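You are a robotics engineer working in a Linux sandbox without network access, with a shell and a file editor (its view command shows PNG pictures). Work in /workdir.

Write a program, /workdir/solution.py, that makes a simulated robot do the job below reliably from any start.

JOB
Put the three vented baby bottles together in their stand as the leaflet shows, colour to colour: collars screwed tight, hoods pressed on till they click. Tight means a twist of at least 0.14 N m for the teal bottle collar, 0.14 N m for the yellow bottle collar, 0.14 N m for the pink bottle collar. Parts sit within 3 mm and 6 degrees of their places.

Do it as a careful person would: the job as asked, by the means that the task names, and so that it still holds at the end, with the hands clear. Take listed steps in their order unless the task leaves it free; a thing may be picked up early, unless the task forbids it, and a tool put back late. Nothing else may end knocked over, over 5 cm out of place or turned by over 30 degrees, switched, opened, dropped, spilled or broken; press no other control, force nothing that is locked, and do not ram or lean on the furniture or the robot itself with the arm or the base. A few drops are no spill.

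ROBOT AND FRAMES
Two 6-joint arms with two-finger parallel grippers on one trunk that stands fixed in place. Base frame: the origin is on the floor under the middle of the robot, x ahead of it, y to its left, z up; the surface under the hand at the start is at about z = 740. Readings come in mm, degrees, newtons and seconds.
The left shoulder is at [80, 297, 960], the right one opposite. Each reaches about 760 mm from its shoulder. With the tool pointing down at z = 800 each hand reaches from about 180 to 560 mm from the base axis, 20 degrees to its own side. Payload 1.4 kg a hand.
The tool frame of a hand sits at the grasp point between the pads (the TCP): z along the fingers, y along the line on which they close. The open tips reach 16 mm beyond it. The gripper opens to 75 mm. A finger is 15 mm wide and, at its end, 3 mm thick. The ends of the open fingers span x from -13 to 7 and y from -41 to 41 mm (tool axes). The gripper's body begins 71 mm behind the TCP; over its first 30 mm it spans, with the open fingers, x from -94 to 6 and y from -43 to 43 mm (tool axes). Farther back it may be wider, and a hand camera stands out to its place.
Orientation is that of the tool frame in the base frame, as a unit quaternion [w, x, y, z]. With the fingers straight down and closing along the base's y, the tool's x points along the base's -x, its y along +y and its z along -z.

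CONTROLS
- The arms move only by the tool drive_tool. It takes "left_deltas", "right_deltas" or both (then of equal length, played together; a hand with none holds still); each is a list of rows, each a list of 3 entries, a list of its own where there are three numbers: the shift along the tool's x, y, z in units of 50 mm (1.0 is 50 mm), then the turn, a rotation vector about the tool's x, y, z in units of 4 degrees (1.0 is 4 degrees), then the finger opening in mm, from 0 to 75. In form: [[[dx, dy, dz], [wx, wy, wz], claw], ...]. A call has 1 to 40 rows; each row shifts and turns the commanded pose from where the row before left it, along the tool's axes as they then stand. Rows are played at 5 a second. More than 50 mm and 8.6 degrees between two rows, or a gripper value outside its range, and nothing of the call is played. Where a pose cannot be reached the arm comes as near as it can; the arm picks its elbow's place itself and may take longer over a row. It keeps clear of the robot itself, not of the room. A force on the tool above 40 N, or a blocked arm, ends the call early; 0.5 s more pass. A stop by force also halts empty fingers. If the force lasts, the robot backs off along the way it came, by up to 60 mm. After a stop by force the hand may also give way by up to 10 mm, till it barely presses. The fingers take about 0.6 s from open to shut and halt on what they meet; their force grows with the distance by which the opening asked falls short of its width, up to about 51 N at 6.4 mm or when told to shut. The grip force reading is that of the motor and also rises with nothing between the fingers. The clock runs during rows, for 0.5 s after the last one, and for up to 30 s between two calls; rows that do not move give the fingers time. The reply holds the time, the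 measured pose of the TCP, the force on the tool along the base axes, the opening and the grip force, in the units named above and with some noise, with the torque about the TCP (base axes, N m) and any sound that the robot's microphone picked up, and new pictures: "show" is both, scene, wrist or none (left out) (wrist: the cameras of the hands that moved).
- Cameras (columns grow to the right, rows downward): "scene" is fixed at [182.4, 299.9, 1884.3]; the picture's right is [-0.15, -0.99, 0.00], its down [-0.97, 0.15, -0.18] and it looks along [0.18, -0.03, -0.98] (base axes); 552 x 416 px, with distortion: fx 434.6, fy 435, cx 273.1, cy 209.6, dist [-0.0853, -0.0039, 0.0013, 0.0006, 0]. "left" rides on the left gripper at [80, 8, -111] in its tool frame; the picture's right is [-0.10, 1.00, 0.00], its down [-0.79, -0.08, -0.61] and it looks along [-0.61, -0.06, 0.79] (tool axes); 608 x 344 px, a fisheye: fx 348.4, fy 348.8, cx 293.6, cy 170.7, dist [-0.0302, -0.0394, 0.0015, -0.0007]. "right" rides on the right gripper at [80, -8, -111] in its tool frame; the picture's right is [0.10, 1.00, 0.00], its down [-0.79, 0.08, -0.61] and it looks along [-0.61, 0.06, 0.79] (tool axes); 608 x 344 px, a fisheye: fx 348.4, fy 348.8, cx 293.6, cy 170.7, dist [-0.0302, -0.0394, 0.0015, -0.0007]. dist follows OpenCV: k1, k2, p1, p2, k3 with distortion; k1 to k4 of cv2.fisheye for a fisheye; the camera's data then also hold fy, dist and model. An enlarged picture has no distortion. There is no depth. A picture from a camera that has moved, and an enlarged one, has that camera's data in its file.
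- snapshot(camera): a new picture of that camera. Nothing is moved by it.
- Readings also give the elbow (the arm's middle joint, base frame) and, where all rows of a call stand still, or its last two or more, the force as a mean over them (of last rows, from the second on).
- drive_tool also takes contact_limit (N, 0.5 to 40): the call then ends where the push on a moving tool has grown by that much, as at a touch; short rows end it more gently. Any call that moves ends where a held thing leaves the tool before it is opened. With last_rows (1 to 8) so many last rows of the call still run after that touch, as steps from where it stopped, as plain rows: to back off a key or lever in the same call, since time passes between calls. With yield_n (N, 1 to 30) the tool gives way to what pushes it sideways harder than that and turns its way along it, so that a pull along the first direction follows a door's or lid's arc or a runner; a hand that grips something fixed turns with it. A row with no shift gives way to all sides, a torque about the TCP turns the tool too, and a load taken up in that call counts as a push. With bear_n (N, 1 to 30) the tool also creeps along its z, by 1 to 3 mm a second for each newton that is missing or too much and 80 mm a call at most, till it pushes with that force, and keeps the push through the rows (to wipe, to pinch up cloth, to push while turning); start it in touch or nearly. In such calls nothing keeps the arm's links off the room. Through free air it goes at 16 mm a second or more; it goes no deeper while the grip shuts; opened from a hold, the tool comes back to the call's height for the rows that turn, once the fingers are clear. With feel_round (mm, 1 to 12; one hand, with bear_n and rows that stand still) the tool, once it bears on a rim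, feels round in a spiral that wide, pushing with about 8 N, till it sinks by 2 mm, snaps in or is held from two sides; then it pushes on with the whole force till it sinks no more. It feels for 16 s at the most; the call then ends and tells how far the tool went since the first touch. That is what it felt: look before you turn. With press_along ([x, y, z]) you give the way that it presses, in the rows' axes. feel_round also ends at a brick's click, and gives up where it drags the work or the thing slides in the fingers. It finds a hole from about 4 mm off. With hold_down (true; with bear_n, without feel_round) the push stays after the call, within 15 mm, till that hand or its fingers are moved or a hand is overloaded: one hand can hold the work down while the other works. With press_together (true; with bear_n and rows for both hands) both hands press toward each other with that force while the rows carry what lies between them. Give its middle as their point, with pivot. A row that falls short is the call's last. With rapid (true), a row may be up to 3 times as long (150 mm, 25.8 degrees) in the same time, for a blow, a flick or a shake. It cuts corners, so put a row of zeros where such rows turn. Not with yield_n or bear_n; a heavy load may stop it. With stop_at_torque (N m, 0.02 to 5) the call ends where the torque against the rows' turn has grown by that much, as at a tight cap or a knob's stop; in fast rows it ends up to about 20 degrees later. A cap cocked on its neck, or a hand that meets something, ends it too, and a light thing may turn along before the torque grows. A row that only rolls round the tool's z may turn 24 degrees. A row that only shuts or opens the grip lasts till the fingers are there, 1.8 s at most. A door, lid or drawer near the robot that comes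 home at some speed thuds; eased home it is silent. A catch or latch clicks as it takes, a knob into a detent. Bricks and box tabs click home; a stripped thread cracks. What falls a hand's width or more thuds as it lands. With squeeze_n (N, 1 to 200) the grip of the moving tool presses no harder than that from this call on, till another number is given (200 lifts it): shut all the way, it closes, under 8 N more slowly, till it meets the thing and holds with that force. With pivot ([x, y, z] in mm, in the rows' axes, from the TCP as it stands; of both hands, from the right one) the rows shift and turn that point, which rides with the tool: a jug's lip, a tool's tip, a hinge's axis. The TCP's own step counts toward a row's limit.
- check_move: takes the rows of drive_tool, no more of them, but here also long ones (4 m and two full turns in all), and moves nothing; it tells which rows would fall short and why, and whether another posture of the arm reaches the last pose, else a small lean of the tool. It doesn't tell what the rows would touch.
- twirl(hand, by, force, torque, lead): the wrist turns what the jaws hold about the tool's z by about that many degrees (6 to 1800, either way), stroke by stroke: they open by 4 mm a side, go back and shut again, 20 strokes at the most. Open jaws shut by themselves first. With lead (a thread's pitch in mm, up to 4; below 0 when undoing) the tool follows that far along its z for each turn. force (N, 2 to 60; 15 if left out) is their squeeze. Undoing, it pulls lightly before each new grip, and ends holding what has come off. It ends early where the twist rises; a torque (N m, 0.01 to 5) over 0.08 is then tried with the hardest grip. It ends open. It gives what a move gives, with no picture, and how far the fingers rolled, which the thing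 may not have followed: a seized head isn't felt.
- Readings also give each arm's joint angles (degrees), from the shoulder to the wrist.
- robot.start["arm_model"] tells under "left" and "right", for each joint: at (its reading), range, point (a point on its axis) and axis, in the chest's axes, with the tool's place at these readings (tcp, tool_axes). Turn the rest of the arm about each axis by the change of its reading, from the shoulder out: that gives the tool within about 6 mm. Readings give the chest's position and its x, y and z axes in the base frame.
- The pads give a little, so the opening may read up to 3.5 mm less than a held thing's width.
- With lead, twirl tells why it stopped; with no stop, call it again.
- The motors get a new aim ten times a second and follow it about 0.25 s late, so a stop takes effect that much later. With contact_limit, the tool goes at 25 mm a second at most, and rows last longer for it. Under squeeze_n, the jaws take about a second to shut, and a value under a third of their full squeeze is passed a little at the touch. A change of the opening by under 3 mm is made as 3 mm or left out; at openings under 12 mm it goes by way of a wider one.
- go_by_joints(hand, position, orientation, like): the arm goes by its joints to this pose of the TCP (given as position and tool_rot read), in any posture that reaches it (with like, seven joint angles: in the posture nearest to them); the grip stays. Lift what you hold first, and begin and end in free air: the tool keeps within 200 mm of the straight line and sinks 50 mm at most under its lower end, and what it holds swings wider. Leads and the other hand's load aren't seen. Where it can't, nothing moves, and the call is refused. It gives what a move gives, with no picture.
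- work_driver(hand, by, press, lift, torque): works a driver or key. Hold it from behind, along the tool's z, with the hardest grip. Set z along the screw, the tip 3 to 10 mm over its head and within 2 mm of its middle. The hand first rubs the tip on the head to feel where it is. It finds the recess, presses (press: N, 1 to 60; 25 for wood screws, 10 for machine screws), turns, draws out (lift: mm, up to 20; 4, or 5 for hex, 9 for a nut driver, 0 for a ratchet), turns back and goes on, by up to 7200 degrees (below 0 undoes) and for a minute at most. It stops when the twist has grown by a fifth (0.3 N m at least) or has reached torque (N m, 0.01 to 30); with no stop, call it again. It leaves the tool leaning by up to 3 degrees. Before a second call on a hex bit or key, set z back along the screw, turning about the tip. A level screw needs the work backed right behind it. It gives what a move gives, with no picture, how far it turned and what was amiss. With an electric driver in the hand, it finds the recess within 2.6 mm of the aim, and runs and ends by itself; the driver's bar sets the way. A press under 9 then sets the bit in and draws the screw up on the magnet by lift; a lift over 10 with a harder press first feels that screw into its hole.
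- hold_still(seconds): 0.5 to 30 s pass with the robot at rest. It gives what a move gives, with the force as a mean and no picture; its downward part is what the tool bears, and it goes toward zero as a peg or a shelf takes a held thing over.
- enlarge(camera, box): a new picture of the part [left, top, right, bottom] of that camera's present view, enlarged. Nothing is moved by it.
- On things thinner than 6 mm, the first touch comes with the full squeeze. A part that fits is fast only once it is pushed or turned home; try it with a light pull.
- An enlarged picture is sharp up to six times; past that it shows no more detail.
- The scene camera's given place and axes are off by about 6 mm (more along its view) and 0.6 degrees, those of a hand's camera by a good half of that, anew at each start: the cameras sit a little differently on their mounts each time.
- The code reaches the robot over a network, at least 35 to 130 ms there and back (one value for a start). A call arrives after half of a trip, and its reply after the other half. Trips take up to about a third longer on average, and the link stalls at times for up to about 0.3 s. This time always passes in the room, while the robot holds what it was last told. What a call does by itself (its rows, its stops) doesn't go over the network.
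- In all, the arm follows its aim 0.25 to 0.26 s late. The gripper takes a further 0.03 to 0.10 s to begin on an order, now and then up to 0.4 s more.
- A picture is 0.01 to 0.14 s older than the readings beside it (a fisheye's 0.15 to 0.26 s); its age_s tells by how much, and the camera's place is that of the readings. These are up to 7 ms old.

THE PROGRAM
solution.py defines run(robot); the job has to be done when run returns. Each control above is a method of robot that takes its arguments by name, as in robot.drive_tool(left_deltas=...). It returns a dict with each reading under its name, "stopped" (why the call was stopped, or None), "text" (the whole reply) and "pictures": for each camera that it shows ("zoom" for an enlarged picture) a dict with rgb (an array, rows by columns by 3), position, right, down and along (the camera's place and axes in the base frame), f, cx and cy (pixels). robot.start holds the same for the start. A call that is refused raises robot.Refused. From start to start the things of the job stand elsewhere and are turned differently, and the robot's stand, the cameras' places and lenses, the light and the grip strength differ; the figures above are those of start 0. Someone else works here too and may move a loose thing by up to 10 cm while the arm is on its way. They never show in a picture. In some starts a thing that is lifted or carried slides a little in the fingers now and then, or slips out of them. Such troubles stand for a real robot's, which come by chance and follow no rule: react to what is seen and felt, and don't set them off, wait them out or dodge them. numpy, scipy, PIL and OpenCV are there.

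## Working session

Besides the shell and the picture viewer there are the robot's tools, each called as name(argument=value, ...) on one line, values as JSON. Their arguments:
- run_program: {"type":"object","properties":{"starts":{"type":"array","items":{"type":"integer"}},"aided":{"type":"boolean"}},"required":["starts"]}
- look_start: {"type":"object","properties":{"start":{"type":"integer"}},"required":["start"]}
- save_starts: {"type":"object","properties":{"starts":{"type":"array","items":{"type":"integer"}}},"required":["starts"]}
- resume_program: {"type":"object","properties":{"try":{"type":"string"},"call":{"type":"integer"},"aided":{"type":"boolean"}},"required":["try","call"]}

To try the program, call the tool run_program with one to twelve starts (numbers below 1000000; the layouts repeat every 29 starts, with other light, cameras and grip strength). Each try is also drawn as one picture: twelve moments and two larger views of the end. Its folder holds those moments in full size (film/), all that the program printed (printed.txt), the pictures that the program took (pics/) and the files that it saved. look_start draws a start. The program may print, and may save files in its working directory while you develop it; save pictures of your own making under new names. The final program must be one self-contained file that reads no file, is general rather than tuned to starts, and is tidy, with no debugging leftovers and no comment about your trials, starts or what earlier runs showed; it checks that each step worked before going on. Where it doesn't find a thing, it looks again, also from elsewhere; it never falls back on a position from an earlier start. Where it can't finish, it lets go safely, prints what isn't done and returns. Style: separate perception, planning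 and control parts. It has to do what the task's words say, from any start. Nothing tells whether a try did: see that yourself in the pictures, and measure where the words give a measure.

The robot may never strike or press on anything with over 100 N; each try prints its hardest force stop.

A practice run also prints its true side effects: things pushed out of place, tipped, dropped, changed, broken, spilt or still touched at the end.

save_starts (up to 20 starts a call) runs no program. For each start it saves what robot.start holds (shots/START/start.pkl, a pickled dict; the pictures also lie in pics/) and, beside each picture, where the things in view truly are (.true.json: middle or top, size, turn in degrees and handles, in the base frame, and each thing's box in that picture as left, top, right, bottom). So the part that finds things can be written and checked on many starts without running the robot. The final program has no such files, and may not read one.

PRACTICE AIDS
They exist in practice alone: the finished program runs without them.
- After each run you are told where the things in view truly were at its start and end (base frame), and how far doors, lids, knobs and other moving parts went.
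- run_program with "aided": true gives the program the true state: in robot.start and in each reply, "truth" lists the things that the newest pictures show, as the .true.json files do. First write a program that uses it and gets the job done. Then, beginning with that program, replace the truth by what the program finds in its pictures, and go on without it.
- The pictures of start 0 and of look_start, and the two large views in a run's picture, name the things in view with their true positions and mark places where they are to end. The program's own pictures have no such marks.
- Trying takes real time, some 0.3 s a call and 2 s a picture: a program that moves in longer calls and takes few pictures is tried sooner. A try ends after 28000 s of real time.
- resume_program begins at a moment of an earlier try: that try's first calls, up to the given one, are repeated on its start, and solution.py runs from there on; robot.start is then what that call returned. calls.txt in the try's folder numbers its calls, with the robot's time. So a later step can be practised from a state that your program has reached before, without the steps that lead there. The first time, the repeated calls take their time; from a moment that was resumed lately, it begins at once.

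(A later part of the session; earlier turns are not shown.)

```bash
cd /workdir && cat exp/options.py && wc -l src/*.py && cat src/a_geometry.py && cat src/f_planning.py
```

```text
RESUME='/workdir/runs/033_start1/ck0667.pkl'
_st=Arm.settle
def _settle(s,spot,goal,*a):
    _S['goal']=spot,goal; log('start',np.prod(s.fine_step(spot,goal),0)[Arm.FINE],'q',s.q/DEG,'levers',s.fine_step(spot,goal)[1])
    try: return _st(s,spot,goal,*a)
    finally: _S['goal']=None
Arm.settle=_settle
def _fo0(s,*a,**k): _S['q0']=s.q
def _fo(s,r,path,*a,**k):
    with np.printoptions(precision=2):
        log(' f want',(path[-1]-_S['q0'])/DEG,'miss',(s.q-path[-1])/DEG,np.prod(s.fine_step(*_S['goal']),0)[Arm.FINE] if _S.get('goal') else '')
    if _S['n']>722: raise KeyboardInterrupt
wrap(Arm,'follow',_fo0,_fo)
   189 src/a_geometry.py
   364 src/b_vision.py
   285 src/c_finding.py
   162 src/d_atlas.py
   225 src/e_eyes.py
   274 src/f_planning.py
   168 src/g_control.py
   427 src/h_job.py
  2094 total
import collections
import contextlib
import copy
import functools
import itertools

import cv2
import numpy as np
from scipy.linalg import block_diag
from scipy.spatial.transform import Rotation

# ======================================================================================
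# Geometry: rotations and the arms' kinematics. Lengths are in mm, angles in radians.
# ======================================================================================

TABLE = 740.0
UP = np.array([0.0, 0.0, 1.0])
DEG = np.pi / 180
SIDES = {"left": -1, "right": 1}
POINTING_DOWN = np.diag([-1.0, 1.0, -1.0])
UPPER_ARM = 264.0
FOREARM = np.array([245.0, 0.0, 60.0])
WRIST_LINK = 74.0
WRIST_TO_TCP = np.array([44.0, 0.0, 166.3])
PINCH = np.array([1.5, 0.0, 11.0])
WIDEST = 75.0
JOINT_LOW = np.array([-110, -70, 27, -83, -80, -112]) * DEG
JOINT_HIGH = np.array([110, 110, 165, 84, 80, 112]) * DEG


def rot(axis, angle):
    """Rotation matrices about one of the three axes, for an angle or an array of angles."""
    i, j = (axis + 1) % 3, (axis + 2) % 3
    matrix = np.zeros(np.shape(angle) + (3, 3))
    matrix[..., axis, axis] = 1
    matrix[..., i, i] = matrix[..., j, j] = np.cos(angle)
    matrix[..., j, i] = np.sin(angle)
    matrix[..., i, j] = -matrix[..., j, i]
    return matrix


rot_x, rot_y, rot_z = (functools.partial(rot, axis) for axis in range(3))


def turn(vector):
    """The rotation matrix of a rotation vector."""
    return cv2.Rodrigues(np.array(vector, float))[0]


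def turn_of(matrix):
    """The rotation vector of a rotation matrix."""
    return Rotation.from_matrix(matrix).as_rotvec()


def unit(v):
    return v / (np.linalg.norm(v, axis=-1, keepdims=True) + 1e-12)


def swing(a, b):
    """The shortest rotation that takes direction a to direction b."""
    return turn(unit(np.cross(a, b) + [1e-9, 0, 0]) * angle_between(a, b))


def angle_between(a, b):
    return np.arctan2(np.linalg.norm(np.cross(a, b)), np.dot(a, b))


def heading(azimuth):
    return rot_z(azimuth)[..., 0]


def flat_distance(a, b):
    return float(np.hypot(a[0] - b[0], a[1] - b[1]))


def tool_axes(azimuth, lean):
    """The tool with its jaws closing level and its fingers leaning from plumb toward the azimuth."""
    return rot_z(azimuth) @ rot_y(-lean) @ POINTING_DOWN


def arm_base(side):
    return np.array([60.0, -300.0 * SIDES[side], 960.0])


def skeleton(side, q):
    """Shoulder, elbow, pitch joint, wrist point, TCP and tool axes of the ideal arm."""
    q = np.moveaxis(q, -1, 0)
    plane = rot_z(q[0])
    shoulder = arm_base(side) + plane[..., 0] * 20
    elbow = shoulder + (plane @ rot_y(q[1]))[..., 2] * UPPER_ARM
    pitch_joint = elbow + plane @ rot_y(q[1] + q[2] - np.pi / 2) @ FOREARM
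    link = plane @ rot_y(q[1] + q[2] + q[3] - np.pi)
    wrist = pitch_joint - link[..., 2] * WRIST_LINK
    axes = link @ rot_x(-q[4]) @ rot_z(-q[5]) @ POINTING_DOWN
    return shoulder, elbow, pitch_joint, wrist, wrist + axes @ WRIST_TO_TCP, axes


def forward(side, q):
    return skeleton(side, q)[4:]


def inverse(side, tcp, axes):
    """Joint angles of the ideal arm with its elbow up; not a number beyond its reach."""
    wrist = tcp - axes @ WRIST_TO_TCP - arm_base(side)
    azimuth = np.arctan2(wrist[..., 1], wrist[..., 0])
    hand = rot_z(-azimuth) @ axes @ POINTING_DOWN
    pitch, sway = np.arctan2(hand[..., 0, 2], hand[..., 2, 2]), np.arcsin(np.clip(hand[..., 1, 2], -1, 1))
    rolled = rot_x(sway) @ rot_y(-pitch) @ hand
    out = np.hypot(wrist[..., 0], wrist[..., 1]) + np.sin(pitch) * WRIST_LINK - 20
    up = wrist[..., 2] + np.cos(pitch) * WRIST_LINK
    cosine = (UPPER_ARM ** 2 + out ** 2 + up ** 2 - FOREARM @ FOREARM) / (2 * UPPER_ARM * np.hypot(out, up))
    shoulder = np.arctan2(out, up) - np.arccos(np.where(np.abs(cosine) < 1, cosine, np.nan))
    forearm = np.arctan2(np.cos(shoulder) * UPPER_ARM - up, out - np.sin(shoulder) * UPPER_ARM)
    elbow = forearm + np.arctan2(FOREARM[2], FOREARM[0]) + np.pi / 2 - shoulder
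    return np.stack([azimuth, shoulder, elbow, pitch + np.pi - shoulder - elbow, sway,
                     -np.arctan2(rolled[..., 1, 0], rolled[..., 0, 0])], -1)


def freedom(q):
    """How far the joint nearest to one of its limits is from it; negative where there are no such angles."""
    return np.nan_to_num(np.minimum(q - JOINT_LOW, JOINT_HIGH - q).min(-1), nan=-1)


def jacobian(side, q, point=None):
    """How a point riding with the tool (rows 0-2) and the tool's turn (rows 3-5) follow the joints."""
    shoulder, elbow, pitch_joint, wrist, tcp, axes = skeleton(side, q)
    across = rot_z(q[0])[:, 1]
    sway_axis = -(rot_z(q[0]) @ rot_y(q[1] + q[2] + q[3] - np.pi))[:, 0]
    joint_axes = np.array([UP, across, across, across, sway_axis, axes[:, 2]])
    pivots = np.array([arm_base(side), shoulder, elbow, pitch_joint, wrist, wrist])
    return np.vstack([np.cross(joint_axes, (tcp if point is None else point) - pivots).T, joint_axes.T])


def weight_torques(side, q):
    """Roughly the torque (N m) with which the arm's own weight loads each joint."""
    shoulder, elbow, pitch_joint, wrist, _, axes = skeleton(side, q)
    masses = np.array([1.5, 1.0, 0.45, 1.1])
    centres = np.stack([(shoulder + elbow) / 2, (elbow + pitch_joint) / 2, wrist, wrist + 70 * axes[..., 2]], -2)
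    plane, torques = rot_z(q[..., 0]), np.zeros(q.shape)
    for k, pivot in enumerate((shoulder, elbow, pitch_joint)):
        torques[..., k + 1] = ((centres[..., k:, :] - pivot[..., None, :]) @ plane)[..., 0] @ masses[k:]
    torques[..., 4] = -70 * masses[3] * np.sin(q[..., 4]) * np.cos(q[..., 1:4].sum(-1) - np.pi)
    return torques * 9.81e-3


class ArmModel:
    """Where an arm and its camera truly are for given motor readings.

    The errors: 6 joint offsets, 4 flexes under weight, 6 plays, the base's shift (3) and tilt (2),
    and the camera mount's shift (3) and turn (3).
    """

    OFFSET, FLEX, PLAY = slice(0, 6), slice(6, 10), slice(10, 16)
    SHIFT, TILT, MOUNT = slice(16, 19), slice(19, 21), slice(21, 27)
    EXPECTED = np.r_[np.zeros(6), np.array([0, 0, 0.25, 1.4]) * DEG,
                     np.array([0.11, 0.08, 0.02, 0.04, 0.18, 0.07]) * DEG, 0, 0, 0, 0, -0.8 * DEG, np.zeros(6)]
    SPREAD = np.r_[np.array([1.5, 1.5, 1.5, 3, 3, 3, 0.06, 0.1, 0.4, 0.8]) * DEG, np.full(6, 0.06 * DEG),
                   12, 12, 5, 0.7 * DEG, 0.7 * DEG, 4, 3, 4, np.full(3, 0.4 * DEG)]

    def __init__(self, side, errors=None):
        self.side = side
        self.errors = self.EXPECTED.copy() if errors is None else errors
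        s = SIDES[side]
        u, _, v = np.linalg.svd(np.array([[0.098 * s, 0.995, 0], [-0.787, 0.078 * s, -0.612],
                                          [-0.609, 0.06 * s, 0.791]]).T)
        self.nominal_mount = np.array([80.5, -8.0 * s, -111.0]), u @ v

    def bend(self, q, slack):
        e = self.errors
        return e[self.OFFSET] + np.r_[0, e[self.FLEX], 0] * weight_torques(self.side, q) - e[self.PLAY] * slack

    def mount(self):
        e = self.errors[self.MOUNT]
        return self.nominal_mount[0] + e[:3], turn(e[3:]) @ self.nominal_mount[1]

    def tool(self, q, slack=0):
        tcp, axes = forward(self.side, q + self.bend(q, slack))
        base, tilt = arm_base(self.side), turn(np.r_[self.errors[self.TILT], 0])
        return base + self.errors[self.SHIFT] + (tcp - base) @ tilt.T, tilt @ axes

    def camera(self, q, slack=0):
        (tcp, axes), (place, view) = self.tool(q, slack), self.mount()
        return tcp + axes @ place, axes @ view

    def joints(self, tcp, axes, slack=0):
        """The readings at which the tool truly has this pose."""
        base, tilt = arm_base(self.side), turn(np.r_[self.errors[self.TILT], 0])
        q = inverse(self.side, base + (tcp - base - self.errors[self.SHIFT]) @ tilt, tilt.T @ axes)
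        return q - self.bend(q - self.errors[self.OFFSET], slack)


# ======================================================================================
# Planning: how to hold each part, which arm takes it, and the ways between the things.
# ======================================================================================

class Setback(Exception):
    """A step did not work out; the job looks again and retries it."""


LEANS = np.array([-30, -20, -10, 0, 8, 15, 22, 28, 34, 40, 45, 49, 52, 55, 64]) * DEG
APPROACH = 75.0
HEADROOM = 14.0
PARKED = {"left": np.array([65, -35, 130, 70, 0, 0]) * DEG, "right": np.array([-12, -35, 130, 70, 0, 0]) * DEG}
WAITING = {"left": np.array([25, -12, 108, 72, 0, 0]) * DEG, "right": np.array([-5, -12, 108, 72, 0, 0]) * DEG}
LOOKOUTS = {"left": np.array([(25, -25, 130, 60, 0, -15), (-5, -15, 115, 75, 0, 20), (-45, -25, 130, 60, 0, 0),
                              (-25, 0, 110, 70, 12, -25), (10, -35, 130, 70, 0, 0)]) * DEG,
            "right": np.array([(10, -25, 130, 60, 0, 15), (45, -25, 130, 60, 0, -10), (25, 0, 110, 70, -12, 25),
                               (0, -35, 130, 70, 0, 0)]) * DEG}

Move = collections.namedtuple("Move", "cost side part held spot")
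Move.__doc__ = "An arm takes a part so that it sits as held in the tool's frame; spot is a stopover on the table, if any."


def opening_for(part):
    return min(HANDLING[part.kind].width + 18, WIDEST)


def in_hand(part, lean, height=None):
    """A part in the frame of the tool that pinches it with this lean against its axis."""
    axis = UP @ tool_axes(0, lean)
    height = height or HANDLING[part.kind].grip + 2 * ramp(lean, 35 * DEG, 52 * DEG)
    return part.moved(PINCH - axis * height, axis)


def centred(held):
    """A part in the tool's frame, once the closing fingers have brought it square and to their middle."""
    height, axis = (PINCH - held.foot) @ held.axis, unit(held.axis * [1, 0, 1])
    return held.moved(held.at(height) * [1, 0, 1] - height * axis, axis)


def carrying(held, place, axes, spins=0.0):
    """The tool's pose nearest to these axes that has the held part at a place, then spun round the part's axis."""
    frame = place.axes()
    axes = frame @ rot_z(spins) @ frame.T @ swing(axes @ held.axis, place.axis) @ axes
    return place.foot - axes @ held.foot, axes


def way_out(place, axes):
    """The shift that takes a part clear of the table or of what it sits in."""
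    if place.foot[2] < TABLE + 4 or place.axis[2] < 0.9:
        return HEADROOM * UP - 20 * axes[..., 2]
    return (HEADROOM + HANDLING[place.kind].entry) * UP


def filled(corners, spacing):
    """Points on all lines between the corners of a convex body."""
    share = np.linspace(0, 1, 40)[:, None, None, None]
    points = (corners[:, None] * share + corners * (1 - share)).reshape(-1, 3)
    return points[np.unique(np.round(points / spacing), axis=0, return_index=True)[1]]


def box(low, high):
    return np.array(list(itertools.product(*zip(low, high))), float)


@functools.lru_cache(maxsize=None)
def hand_points(side, opening):
    """Points on the fingers, the gripper's body and its camera, in the tool's frame."""
    finger = np.vstack([filled(piece, spacing) for piece, spacing in zip(FINGER_PIECES, (3, 9, 22))])
    camera = np.array([87, -8 * SIDES[side], -124])
    return np.vstack([(finger + [0, opening / 2, 0]) * [1, sign, 1] for sign in (-1, 1)] + [
        filled(box((-74, -30, -230), (-14, 30, -90)), 30), camera + filled(box([-12] * 3, [12] * 3), 12) @ rot_y(38 * DEG),
        np.linspace((0, 0, -125), camera, 10)])


def strain(q):
    """How awkward postures are: near a joint's limit or with the wrist far round."""
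    margin = freedom(q)
    cost = (8 * DEG / np.maximum(margin, DEG)) ** 2 + (q[..., 4] / (45 * DEG)) ** 2 + (q[..., 5] / (110 * DEG)) ** 2
    return np.where(margin > 2.5 * DEG, cost, np.inf)


class Terrain:
    """How high things stand over each spot of the table, grown by several margins."""

    CELL, CORNER, SIZE = 2.0, np.array([60.0, -700.0]), np.array([440, 780])
    MARGINS = np.array([0, 2, 4, 7, 11, 16, 24])
    PENALTIES = np.array([300, 50, 16, 6, 2.2, 0.8, 0.25, 0])

    def __init__(self, points, wall):
        heights = np.zeros(self.SIZE, np.float32)
        np.maximum.at(heights, self.cells(points), points[:, 2])
        x, y = self.CORNER[:, None, None] + self.CELL * np.indices(self.SIZE)
        heights[(x < 165) & (np.abs(y) < 425)] = 895
        heights[np.hypot(x - 60, np.abs(y) - 300) < 62] = 1010
        heights[(y < wall) | (x > 900) | (x > 790) & (y < -280)] = 1200
        discs = (cv2.getStructuringElement(cv2.MORPH_ELLIPSE, (m // 2 * 2 + 1,) * 2) for m in self.MARGINS)
        self.levels = np.dstack([cv2.dilate(heights, disc) + m for disc, m in zip(discs, self.MARGINS.tolist())])

    def cells(self, points):
        index = np.clip(((points[..., :2] - self.CORNER) / self.CELL + 0.5).astype(int), 0, self.SIZE - 1)
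        return index[..., 0], index[..., 1]

    def crowding(self, points, table_weights=1.0):
        """A cost for each set of points that grows as it nears something."""
        kept = (points[..., 2:] > self.levels[self.cells(points)]).all(-2).sum(-1)
        over_table = np.searchsorted(self.MARGINS, ((points[..., 2] - TABLE) * table_weights).min(-1))
        return self.PENALTIES[np.minimum(kept, over_table)]

    def cost(self, cloud, tcps, axes):
        """The crowding of points in a tool's frame at some poses; the fingertips may come close to the table."""
        return self.crowding(tcps[..., None, :] + cloud @ axes.swapaxes(-1, -2), 1 + 11 * ramp(cloud[:, 2], -30, 0))

    def sight_cost(self, eyes, point):
        """A cost for each eye whose line of sight to a point is cut."""
        lines = point + unit(eyes - point)[..., None, :] * np.arange(45, 260, 6)[:, None]
        return np.minimum(self.crowding(lines, 9.0), 20) / 4


class Planner:
    """Chooses grips, stopovers and routes from what the eyes know."""

    RAISE = np.array([0, -1, 0, 0.8, 0, 0]) * DEG
    SPINS = np.arange(360, 0, -6) * DEG
    DIRECT = 22.0

    def __init__(self, eyes, arms):
        self.eyes, self.arms, self.wall = eyes, arms, -470.0

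    def terrain(self, without=None, more=()):
        """The terrain of all things but a part itself and those on one plumb line with it."""
        bodies = self.eyes.atlas.bodies + self.eyes.stacked()
        self.wall = min([self.wall] + [body.foot[1] - 110 for body in bodies if self.eyes.merits.get(body, 0) > 2])
        plates = [well.at(8) + r * heading(np.arange(120) * 3 * DEG) for well in self.eyes.known("well") for r in (36, 45)]
        bodies = [body for body in bodies if without is None or flat_distance(body.middle(), without.middle()) > 12]
        return Terrain(np.vstack([np.zeros((1, 3)), *plates, *more]
                                 + [thing.points(2.5) for thing in bodies + self.eyes.slabs]), self.wall)

    def cloud(self, arm):
        hand = hand_points(arm.side, round(arm.gap))
        return np.vstack([hand, arm.held.points(8)]) if arm.held else hand

    def spin_costs(self, side, held, place, terrain, and_ways=True):
        """The cost of holding a part at a place at each spin, and of the ways to and from there."""
        model, cloud = self.arms[side].model, hand_points(side, opening_for(held))
        tcps, axes = carrying(held, place, np.eye(3), self.SPINS)
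        poses = np.array([tcps + way_out(place, axes)] + [tcps - k * APPROACH * axes[..., 2] for k in (0, 0.4, 1)]
                         if and_ways else [tcps])
        costs = strain(model.joints(poses, axes)).max(0)
        fit = np.isfinite(costs)
        if fit.any():
            costs[fit] += terrain.cost(cloud, poses[:, fit], axes[fit]).max(0)
            costs[fit] += terrain.sight_cost(poses[-1, fit] + axes[fit] @ model.mount()[0], place.at(HANDLING[held.kind].grip))
        return costs, axes

    def stance(self, side, held, place, terrain=None):
        """The least cost of having a held part at a place, and the tool's axes for it."""
        costs, axes = self.spin_costs(side, held, place, terrain or self.terrain(place))
        return costs.min(), axes[costs.argmin()]

    def grips(self, place, terrain=None):
        """For each arm and lean, the cost of holding a part at this place."""
        terrain = terrain or self.terrain(place)
        return np.array([[self.stance(side, in_hand(place, lean), place, terrain)[0] for lean in LEANS] for side in SIDES])

    def move(self, part, at_start, at_end, spot=None):
        costs = at_start + at_end + ((LEANS - 12 * DEG) / (25 * DEG)) ** 2
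        arm, lean = np.unravel_index(costs.argmin(), costs.shape)
        return Move(costs.min(), list(SIDES)[arm], part, in_hand(part, LEANS[lean]), spot)

    def free_spots(self, part, terrain, count):
        """Upright places for a part on free table, the roomiest and most central first."""
        spots = np.array(list(itertools.product(range(270, 531, 20), range(-240, 461, 20), [TABLE])))
        costs = np.hypot(spots[:, 0] - 370, spots[:, 1] * 0.6) / 50
        for radius, height, weight in ((28, 1, 1), (50, 1, 0.01), (75, 50, 0.01), (110, 60, 0.005)):
            disc = np.vstack([heading(np.arange(24) * 15 * DEG) * radius * k for k in (1, 0.5)])
            costs += weight * terrain.crowding(spots[:, None] + disc + height * UP, 99.0)
        chosen = []
        for spot in spots[np.argsort(costs)]:
            if len(chosen) < count and all(flat_distance(spot, other.foot) > 45 for other in chosen):
                chosen.append(part.moved(spot, UP))
        return chosen

    def best_move(self, errands):
        """The best first move for any of the errands (part, seat, added cost), by way of a stopover if need be."""
        grips = functools.lru_cache(maxsize=None)(self.grips)
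        direct = []
        for part, seat, extra in errands:
            direct.append((self.move(part, grips(part), grips(seat) + extra), seat))
        best = min(direct, key=lambda pair: pair[0].cost)
        if best[0].cost > self.DIRECT:
            part, seat, extra = min(errands, key=lambda errand: grips(errand[0]).min() + grips(errand[1]).min() + errand[2])
            terrain = self.terrain(part)
            for spot in self.free_spots(part, terrain, 6):
                onward = self.move(spot, grips(spot, terrain), grips(seat)).cost + extra + 6
                best = min(best, (self.move(part, grips(part), grips(spot, terrain) + onward, spot), seat),
                           key=lambda pair: pair[0].cost)
        if best[0].cost > 200:
            raise Setback(f"no way to take the {best[0].part}")
        return best

    def stopover(self, arm):
        """A place on the table for the part in an arm's hand."""
        terrain = self.terrain()
        return min(self.free_spots(arm.held, terrain, 14), key=lambda spot: self.stance(arm.side, arm.held, spot, terrain)[0])

    def stroke(self, side, held, place, terrain):
        """The widest clockwise turn round a part's axis: its cost, the tool's axes at its start, and its angle."""
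        costs, axes = self.spin_costs(side, held, place, terrain, and_ways=False)
        best = (np.inf, axes[0], 0)
        for steps in (25, 20, 16, 13, 10, 8, 6, 4):
            worst = np.max([np.roll(costs, -k) for k in range(steps + 1)], axis=0) + 60 / steps
            best = min(best, (worst.min(), axes[worst.argmin()], steps * 6 * DEG), key=lambda choice: choice[0])
        return best

    def screwing(self, collar):
        """The arm, the grip, the first axes and the angle of the strokes that run a collar down in the stand."""
        terrain, choices = self.terrain(collar), []
        for side, lean in itertools.product(SIDES, LEANS[LEANS > 0]):
            held = in_hand(collar, lean)
            cost, axes, angle = self.stroke(side, held, collar, terrain)
            choices.append((cost + ((lean - 14 * DEG) / (15 * DEG)) ** 2, side, held, axes, angle))
        best = min(choices, key=lambda choice: choice[0])
        if best[0] > 200:
            raise Setback(f"no way to turn the {collar}")
        return best[1:]

    def meeting(self, arm, helper):
        """Where an arm holds a bottle out for its helper: the place, the arm's axes and stroke, the helper's grip and axes."""
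        terrain, choices, s = self.terrain(), [], SIDES[arm.side]
        held = in_hand(arm.held, 90 * DEG, 32)
        for x, y, z, bearing, tilt in itertools.product((340, 390), (20, 70), (900, 940, 980), (55, 80), (50, 65)):
            axis = UP * np.cos(tilt * DEG) - heading(s * bearing * DEG) * np.sin(tilt * DEG)
            place = arm.held.moved(np.array([x, -s * y, z]) - axis * HANDLING["capped"].grip, axis)
            cost, axes, angle = self.stroke(arm.side, arm.held, place, terrain)
            costs, helper_axes = self.spin_costs(helper.side, held, place, terrain)
            cost += costs.min() + 3 * terrain.crowding(place.points(8) - 12 * UP) + z / 60
            choices.append((cost, place, axes, angle, held, helper_axes[costs.argmin()]))
        return min(choices, key=lambda choice: choice[0])[1:]

    def vantages(self, arm, body, near):
        """Postures from which a hand's camera sees a part from several sides, the best first; near is where it goes next."""
        point = body.at(0.7 * body.shape.height)
        bearing = np.arctan2(*(point - arm_base(arm.side))[1::-1])
        turns, leans, aside, far = np.array(list(itertools.product(
            np.arange(-60, 61, 20) * DEG, np.arange(-25, 46, 14) * DEG, (-0.36, 0.36) if arm.held else (0,),
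            (260, 320, 400)))).T
        axes = tool_axes(bearing + turns, leans)
        rays = np.einsum("nij,nj->ni", axes, unit(np.c_[np.full(len(far), -0.42), aside, np.ones(len(far))]))
        eyes = point - far[:, None] * rays
        tcps = eyes - axes @ arm.model.mount()[0]
        q, terrain, chosen = arm.model.joints(tcps, axes), self.terrain(), []
        costs = (strain(q) + np.nan_to_num(np.abs(q - near).max(1)) + leans ** 2 + far / 80
                 + np.maximum(900 - tcps[:, 2], 0) / 8 + 3 * terrain.cost(self.cloud(arm), tcps - 15 * UP, axes)
                 + 2 * self.terrain(body).sight_cost(eyes, point))
        while len(chosen) < 3 and costs.min() < 100:
            chosen.append(q[costs.argmin()])
            costs = costs + 30 * ramp(rays @ rays[costs.argmin()], np.cos(35 * DEG), 1)
        return chosen

    def route(self, arm, goal, more=()):
        """A path of joint angles to a goal that rises over whatever is in the way."""
        if not freedom(goal) > 0:
            raise Setback("a place is out of reach")
        paths = []
        for first, last in itertools.product((0, 4, 9, 15, 23), repeat=2):
            corners = np.clip([arm.q, arm.q + first * self.RAISE, goal + last * self.RAISE, goal], JOINT_LOW, JOINT_HIGH)
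            legs = np.vstack([np.linspace(a, b, n) for a, b, n in zip(corners, corners[1:], (6, 24, 6))])
            paths.append(np.vstack([(legs[:-2] + legs[1:-1] + legs[2:]) / 3, goal]))
        tcps, axes = arm.model.tool(np.array(paths))
        crowding = self.terrain(more=more).cost(self.cloud(arm), tcps - 10 * UP, axes)
        steps = np.linalg.norm(np.diff(tcps, axis=1, prepend=tcps[:, :1]), axis=2)
        return paths[(steps * (1 + 6 * crowding)).sum(1).argmin()]
```

```bash
cd /workdir && cat src/g_control.py
```

```text
# ======================================================================================
# Control, part 1: two soft arms with friction in their joints.
# ======================================================================================

class Rig:
    """The link to the robot: keeps both arms' readings up to date and notes what is heard."""

    def __init__(self, robot, models):
        self.robot, self.heard = robot, ""
        self.arms = {side: Arm(self, models[side], robot.start) for side in SIDES}

    def drive(self, arm, rows, **options):
        try:
            reply = self.robot.drive_tool(**{arm.side + "_deltas": rows}, **options)
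        except self.robot.Refused as refusal:
            raise Setback("a move was refused") from refusal
        self.heard += " ".join(line for line in reply["text"].splitlines() if line.startswith("heard"))
        for each in self.arms.values():
            each.read(reply)
        if reply["stopped"] or "out of reach" in reply["text"]:
            self.aim_anew(reply)
            raise Setback(reply["stopped"] or "the arm can't get there")

    def aim_anew(self, reply):
        """After a call that has ended early, the rows go on from where the hands are."""
        for side, arm in self.arms.items():
            if reply["stopped"] or f"{side} hand out of reach" in reply["text"]:
                arm.aim = forward(side, arm.q)
            if f"{side} hand out of reach" in reply["text"]:
                with contextlib.suppress(self.robot.Refused):
                    arm.read(self.robot.go_by_joints(hand=side, position=reply[side + "_position"],
                                                     orientation=reply[side + "_tool_rot"]))


class Arm:
    """Drives one arm in joint space. Each joint's aim leads the joint by what its friction takes."""

    STIFFNESS = np.array([80.0, 80.0, 80.0, 10.0, 10.0, 10.0])
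    FRICTION = np.array([0.45, 0.55, 0.98, 1.14, 0.95, 0.9]) * DEG
    FRICTION_BY_LOAD = np.array([0, 0.12, 0, 0.11, 0, 0]) * DEG
    SAG = np.array([0, -0.32, -0.15, -0.03, 0, 0]) * DEG
    LAG = np.array([0, 0, 0, 0.09, 0.09, 0.09])
    LEAST_STEP = np.array([0.03, 0.03, 0.03, 0.06, 0.08, 0.15]) * DEG
    PLAY = 0.12 * DEG
    FINE = [0, 1, 3]
    RUN_UP = np.array([0.45, -1.2, 0, -1.0, 0, 0]) * DEG

    def __init__(self, rig, model, readings):
        self.rig, self.side, self.model = rig, model.side, model
        self.read(readings)
        self.aim, self.claw = forward(self.side, self.q), self.gap
        self.slack, self.held, self.taken = np.zeros(6), None, None

    def read(self, reply):
        side, s = self.side, SIDES[self.side]
        j = reply[side + "_joint angles"]
        q = np.array([s * j[0], j[1], j[3], j[4], s * (j[5] - 90), s * j[6]]) * DEG
        shifts = jacobian(side, q)[:3]
        missing = np.array(reply[side + "_position"]) - forward(side, q)[0]
        self.q = q + shifts.T @ np.linalg.solve(shifts @ shifts.T + np.eye(3) * (0.2 / (0.03 * DEG)) ** 2, missing)
        self.gap = float(np.clip(reply[side + "_finger_gap"], 0, WIDEST))
        self.force = np.array(reply[side + "_wrist_force"])
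        self.moment = np.array(reply[side + "_moment"])

    def pose(self):
        return self.model.tool(self.q, self.slack)

    def where(self, spot):
        """Where a spot that rides with the tool is."""
        tcp, axes = self.pose()
        return tcp + axes @ spot

    def play(self, aims):
        """Sends joint aims as rows of tool steps, one aim to a row unless the step is too long."""
        rows, poses = [], []
        tcp, axes = self.aim
        for goal, goal_axes in zip(*forward(self.side, np.array(aims))):
            shift, spin = goal - tcp, turn_of(axes.T @ goal_axes)
            parts = int(max(np.linalg.norm(shift) / 49, np.linalg.norm(spin) / (8.5 * DEG))) + 1
            for _ in range(parts):
                rows.append([(axes.T @ shift / parts / 50).tolist(), (spin / parts / (4 * DEG)).tolist(), self.claw])
                tcp, axes = tcp + shift / parts, axes @ turn(spin / parts)
                poses.append((tcp, axes))
        for first in range(0, len(rows), 40):
            self.rig.drive(self, rows[first:first + 40])
            self.aim = poses[first:first + 40][-1]

    def follow(self, path, push=0.0):
        """Takes the joints along a path, a point to a row, while the hand pushes down with this force."""
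        if (freedom(np.array(path)) < -2 * DEG).any():
            raise Setback("the way leads out of reach")
        aims, leads, at, way = [], [], self.q, np.zeros(6)
        for q, force in zip(path, np.broadcast_to(push, len(path))):
            going = np.abs(q - at) > self.LEAST_STEP
            way, step = np.where(going, np.sign(q - at), way), np.where(going, q - at, 0)
            at, self.slack = at + step, np.clip(self.slack + step / self.PLAY, -1, 1)
            tcp, axes = forward(self.side, q)
            load = jacobian(self.side, q, tcp + axes @ PINCH)[2] * -force / 1000
            aims.append(at + self.SAG + load / self.STIFFNESS)
            leads.append(way * (self.FRICTION + self.FRICTION_BY_LOAD * np.abs(weight_torques(self.side, q))))
        speeds = np.gradient(np.array([self.q, *path, path[-1]]), 0.2, axis=0)[1:-1]
        self.play([*(np.array(aims) + leads + speeds * self.LAG), *(aims[-1] + k * leads[-1] for k in (1, 0.5))])

    def travel(self, path, pace=34.0, push=0.0):
        """Goes along a fine path of joint angles at about pace mm to a row, starting and ending gently."""
        path = np.array([self.q, *path])
        tcps, axes = forward(self.side, path)
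        turns = np.arccos(np.clip(((axes[1:] * axes[:-1]).sum((1, 2)) - 1) / 2, -1, 1))
        steps = np.maximum(np.linalg.norm(np.diff(tcps, axis=0), axis=1) / pace, turns / (6 * DEG))
        lengths = np.r_[0, np.cumsum(np.nan_to_num(steps))]
        count = int(lengths[-1] + 4)
        speed = np.minimum(np.minimum(np.arange(count) + 1, (count - np.arange(count)) ** 2 / 5), 3)
        marks = lengths[-1] * np.cumsum(speed) / speed.sum()
        self.follow(np.array([np.interp(marks, lengths, angles) for angles in path.T]).T, push)

    def glide(self, tcp, axes, pace=12.0):
        """Takes the pinch point along a straight line; where it must, the tool leans outward to stay within reach."""
        start, start_axes = self.where(PINCH), self.pose()[1]
        share = np.linspace(0, 1, 9)[1:, None]
        turns = Rotation.from_rotvec(share * turn_of(axes @ start_axes.T)).as_matrix() @ start_axes
        leans = Rotation.from_rotvec(np.arange(20)[:, None] * -DEG * rot_z(self.q[0])[:, 1]).as_matrix()[:, None] @ turns
        slack = np.clip(self.slack + np.nan_to_num(self.model.joints(tcp, axes) - self.q) / self.PLAY, -1, 1)
        q = self.model.joints(start + (tcp + axes @ PINCH - start) * share - leans @ PINCH, leans, slack)
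        self.travel(q[(freedom(q) > DEG).argmax(0), np.arange(len(share))], pace)

    def fine_step(self, spot, goal):
        """The turns of base, shoulder and pitch joint that take a spot of the tool to a goal, and their levers."""
        step, levers = np.zeros((2, 6))
        for _ in range(3):
            tcp, axes = self.model.tool(self.q + step, self.slack)
            rates = jacobian(self.side, self.q + step, forward(self.side, self.q + step)[0] + axes @ spot)[:3, self.FINE]
            step[self.FINE] += np.linalg.solve(rates, goal - tcp - axes @ spot)
            levers[self.FINE] = np.linalg.norm(rates, axis=0)
        return step, levers

    def settle(self, spot, goal, across, height=np.inf):
        """Repeats a short run-up with each joint that friction has left off its mark; tells whether any was.

        With no tolerance in height the shoulder stays, so that sinking is all that is left to do.
        """
        steer = np.zeros(6)
        for attempt in range(8):
            step, levers = self.fine_step(spot, goal)
            off = np.abs(step) * levers > [across, height, 1, across, 1, 1]
            if not off.any():
                break
            steer += 0.4 * step * off * (attempt > 0)
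            play = (-np.sign(self.RUN_UP) - self.slack) * self.model.errors[ArmModel.PLAY]
            self.follow([self.q + off * (step + play + steer + k * self.RUN_UP) for k in (0.7, 1, 1, 0.6, 0.3, 0.1, 0)])
        return attempt > 0

    def sink(self, spot, height):
        """Lowers a spot of the tool to a height by the shoulder alone, which keeps it on a known arc."""
        step = np.zeros(6)
        step[1] = (height - self.where(spot)[2]) / jacobian(self.side, self.q, self.where(spot))[2, 1]
        self.follow([self.q + k * step for k in (0.25, 0.5, 0.7, 0.85, 0.95, 1)])

    def orbit(self, centre, axis, angle, push=0.0, advance=0.0, start=None):
        """Turns the hand clockwise round an axis through its pinch point, from its present axes or from start."""
        share = np.linspace(0, 1, int(abs(angle) / (5 * DEG)) + 2)[1:, None]
        axes = Rotation.from_rotvec(-share * angle * axis).as_matrix() @ (self.pose()[1] if start is None else start)
        self.travel(self.model.joints(centre - share * advance * axis - axes @ PINCH, axes), push=push)

    def grip(self, opening, squeeze=None):
        self.claw = float(min(opening, WIDEST))
        self.rig.drive(self, [[[0, 0, 0], [0, 0, 0], self.claw]] * 2, **({"squeeze_n": squeeze} if squeeze else {}))
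```

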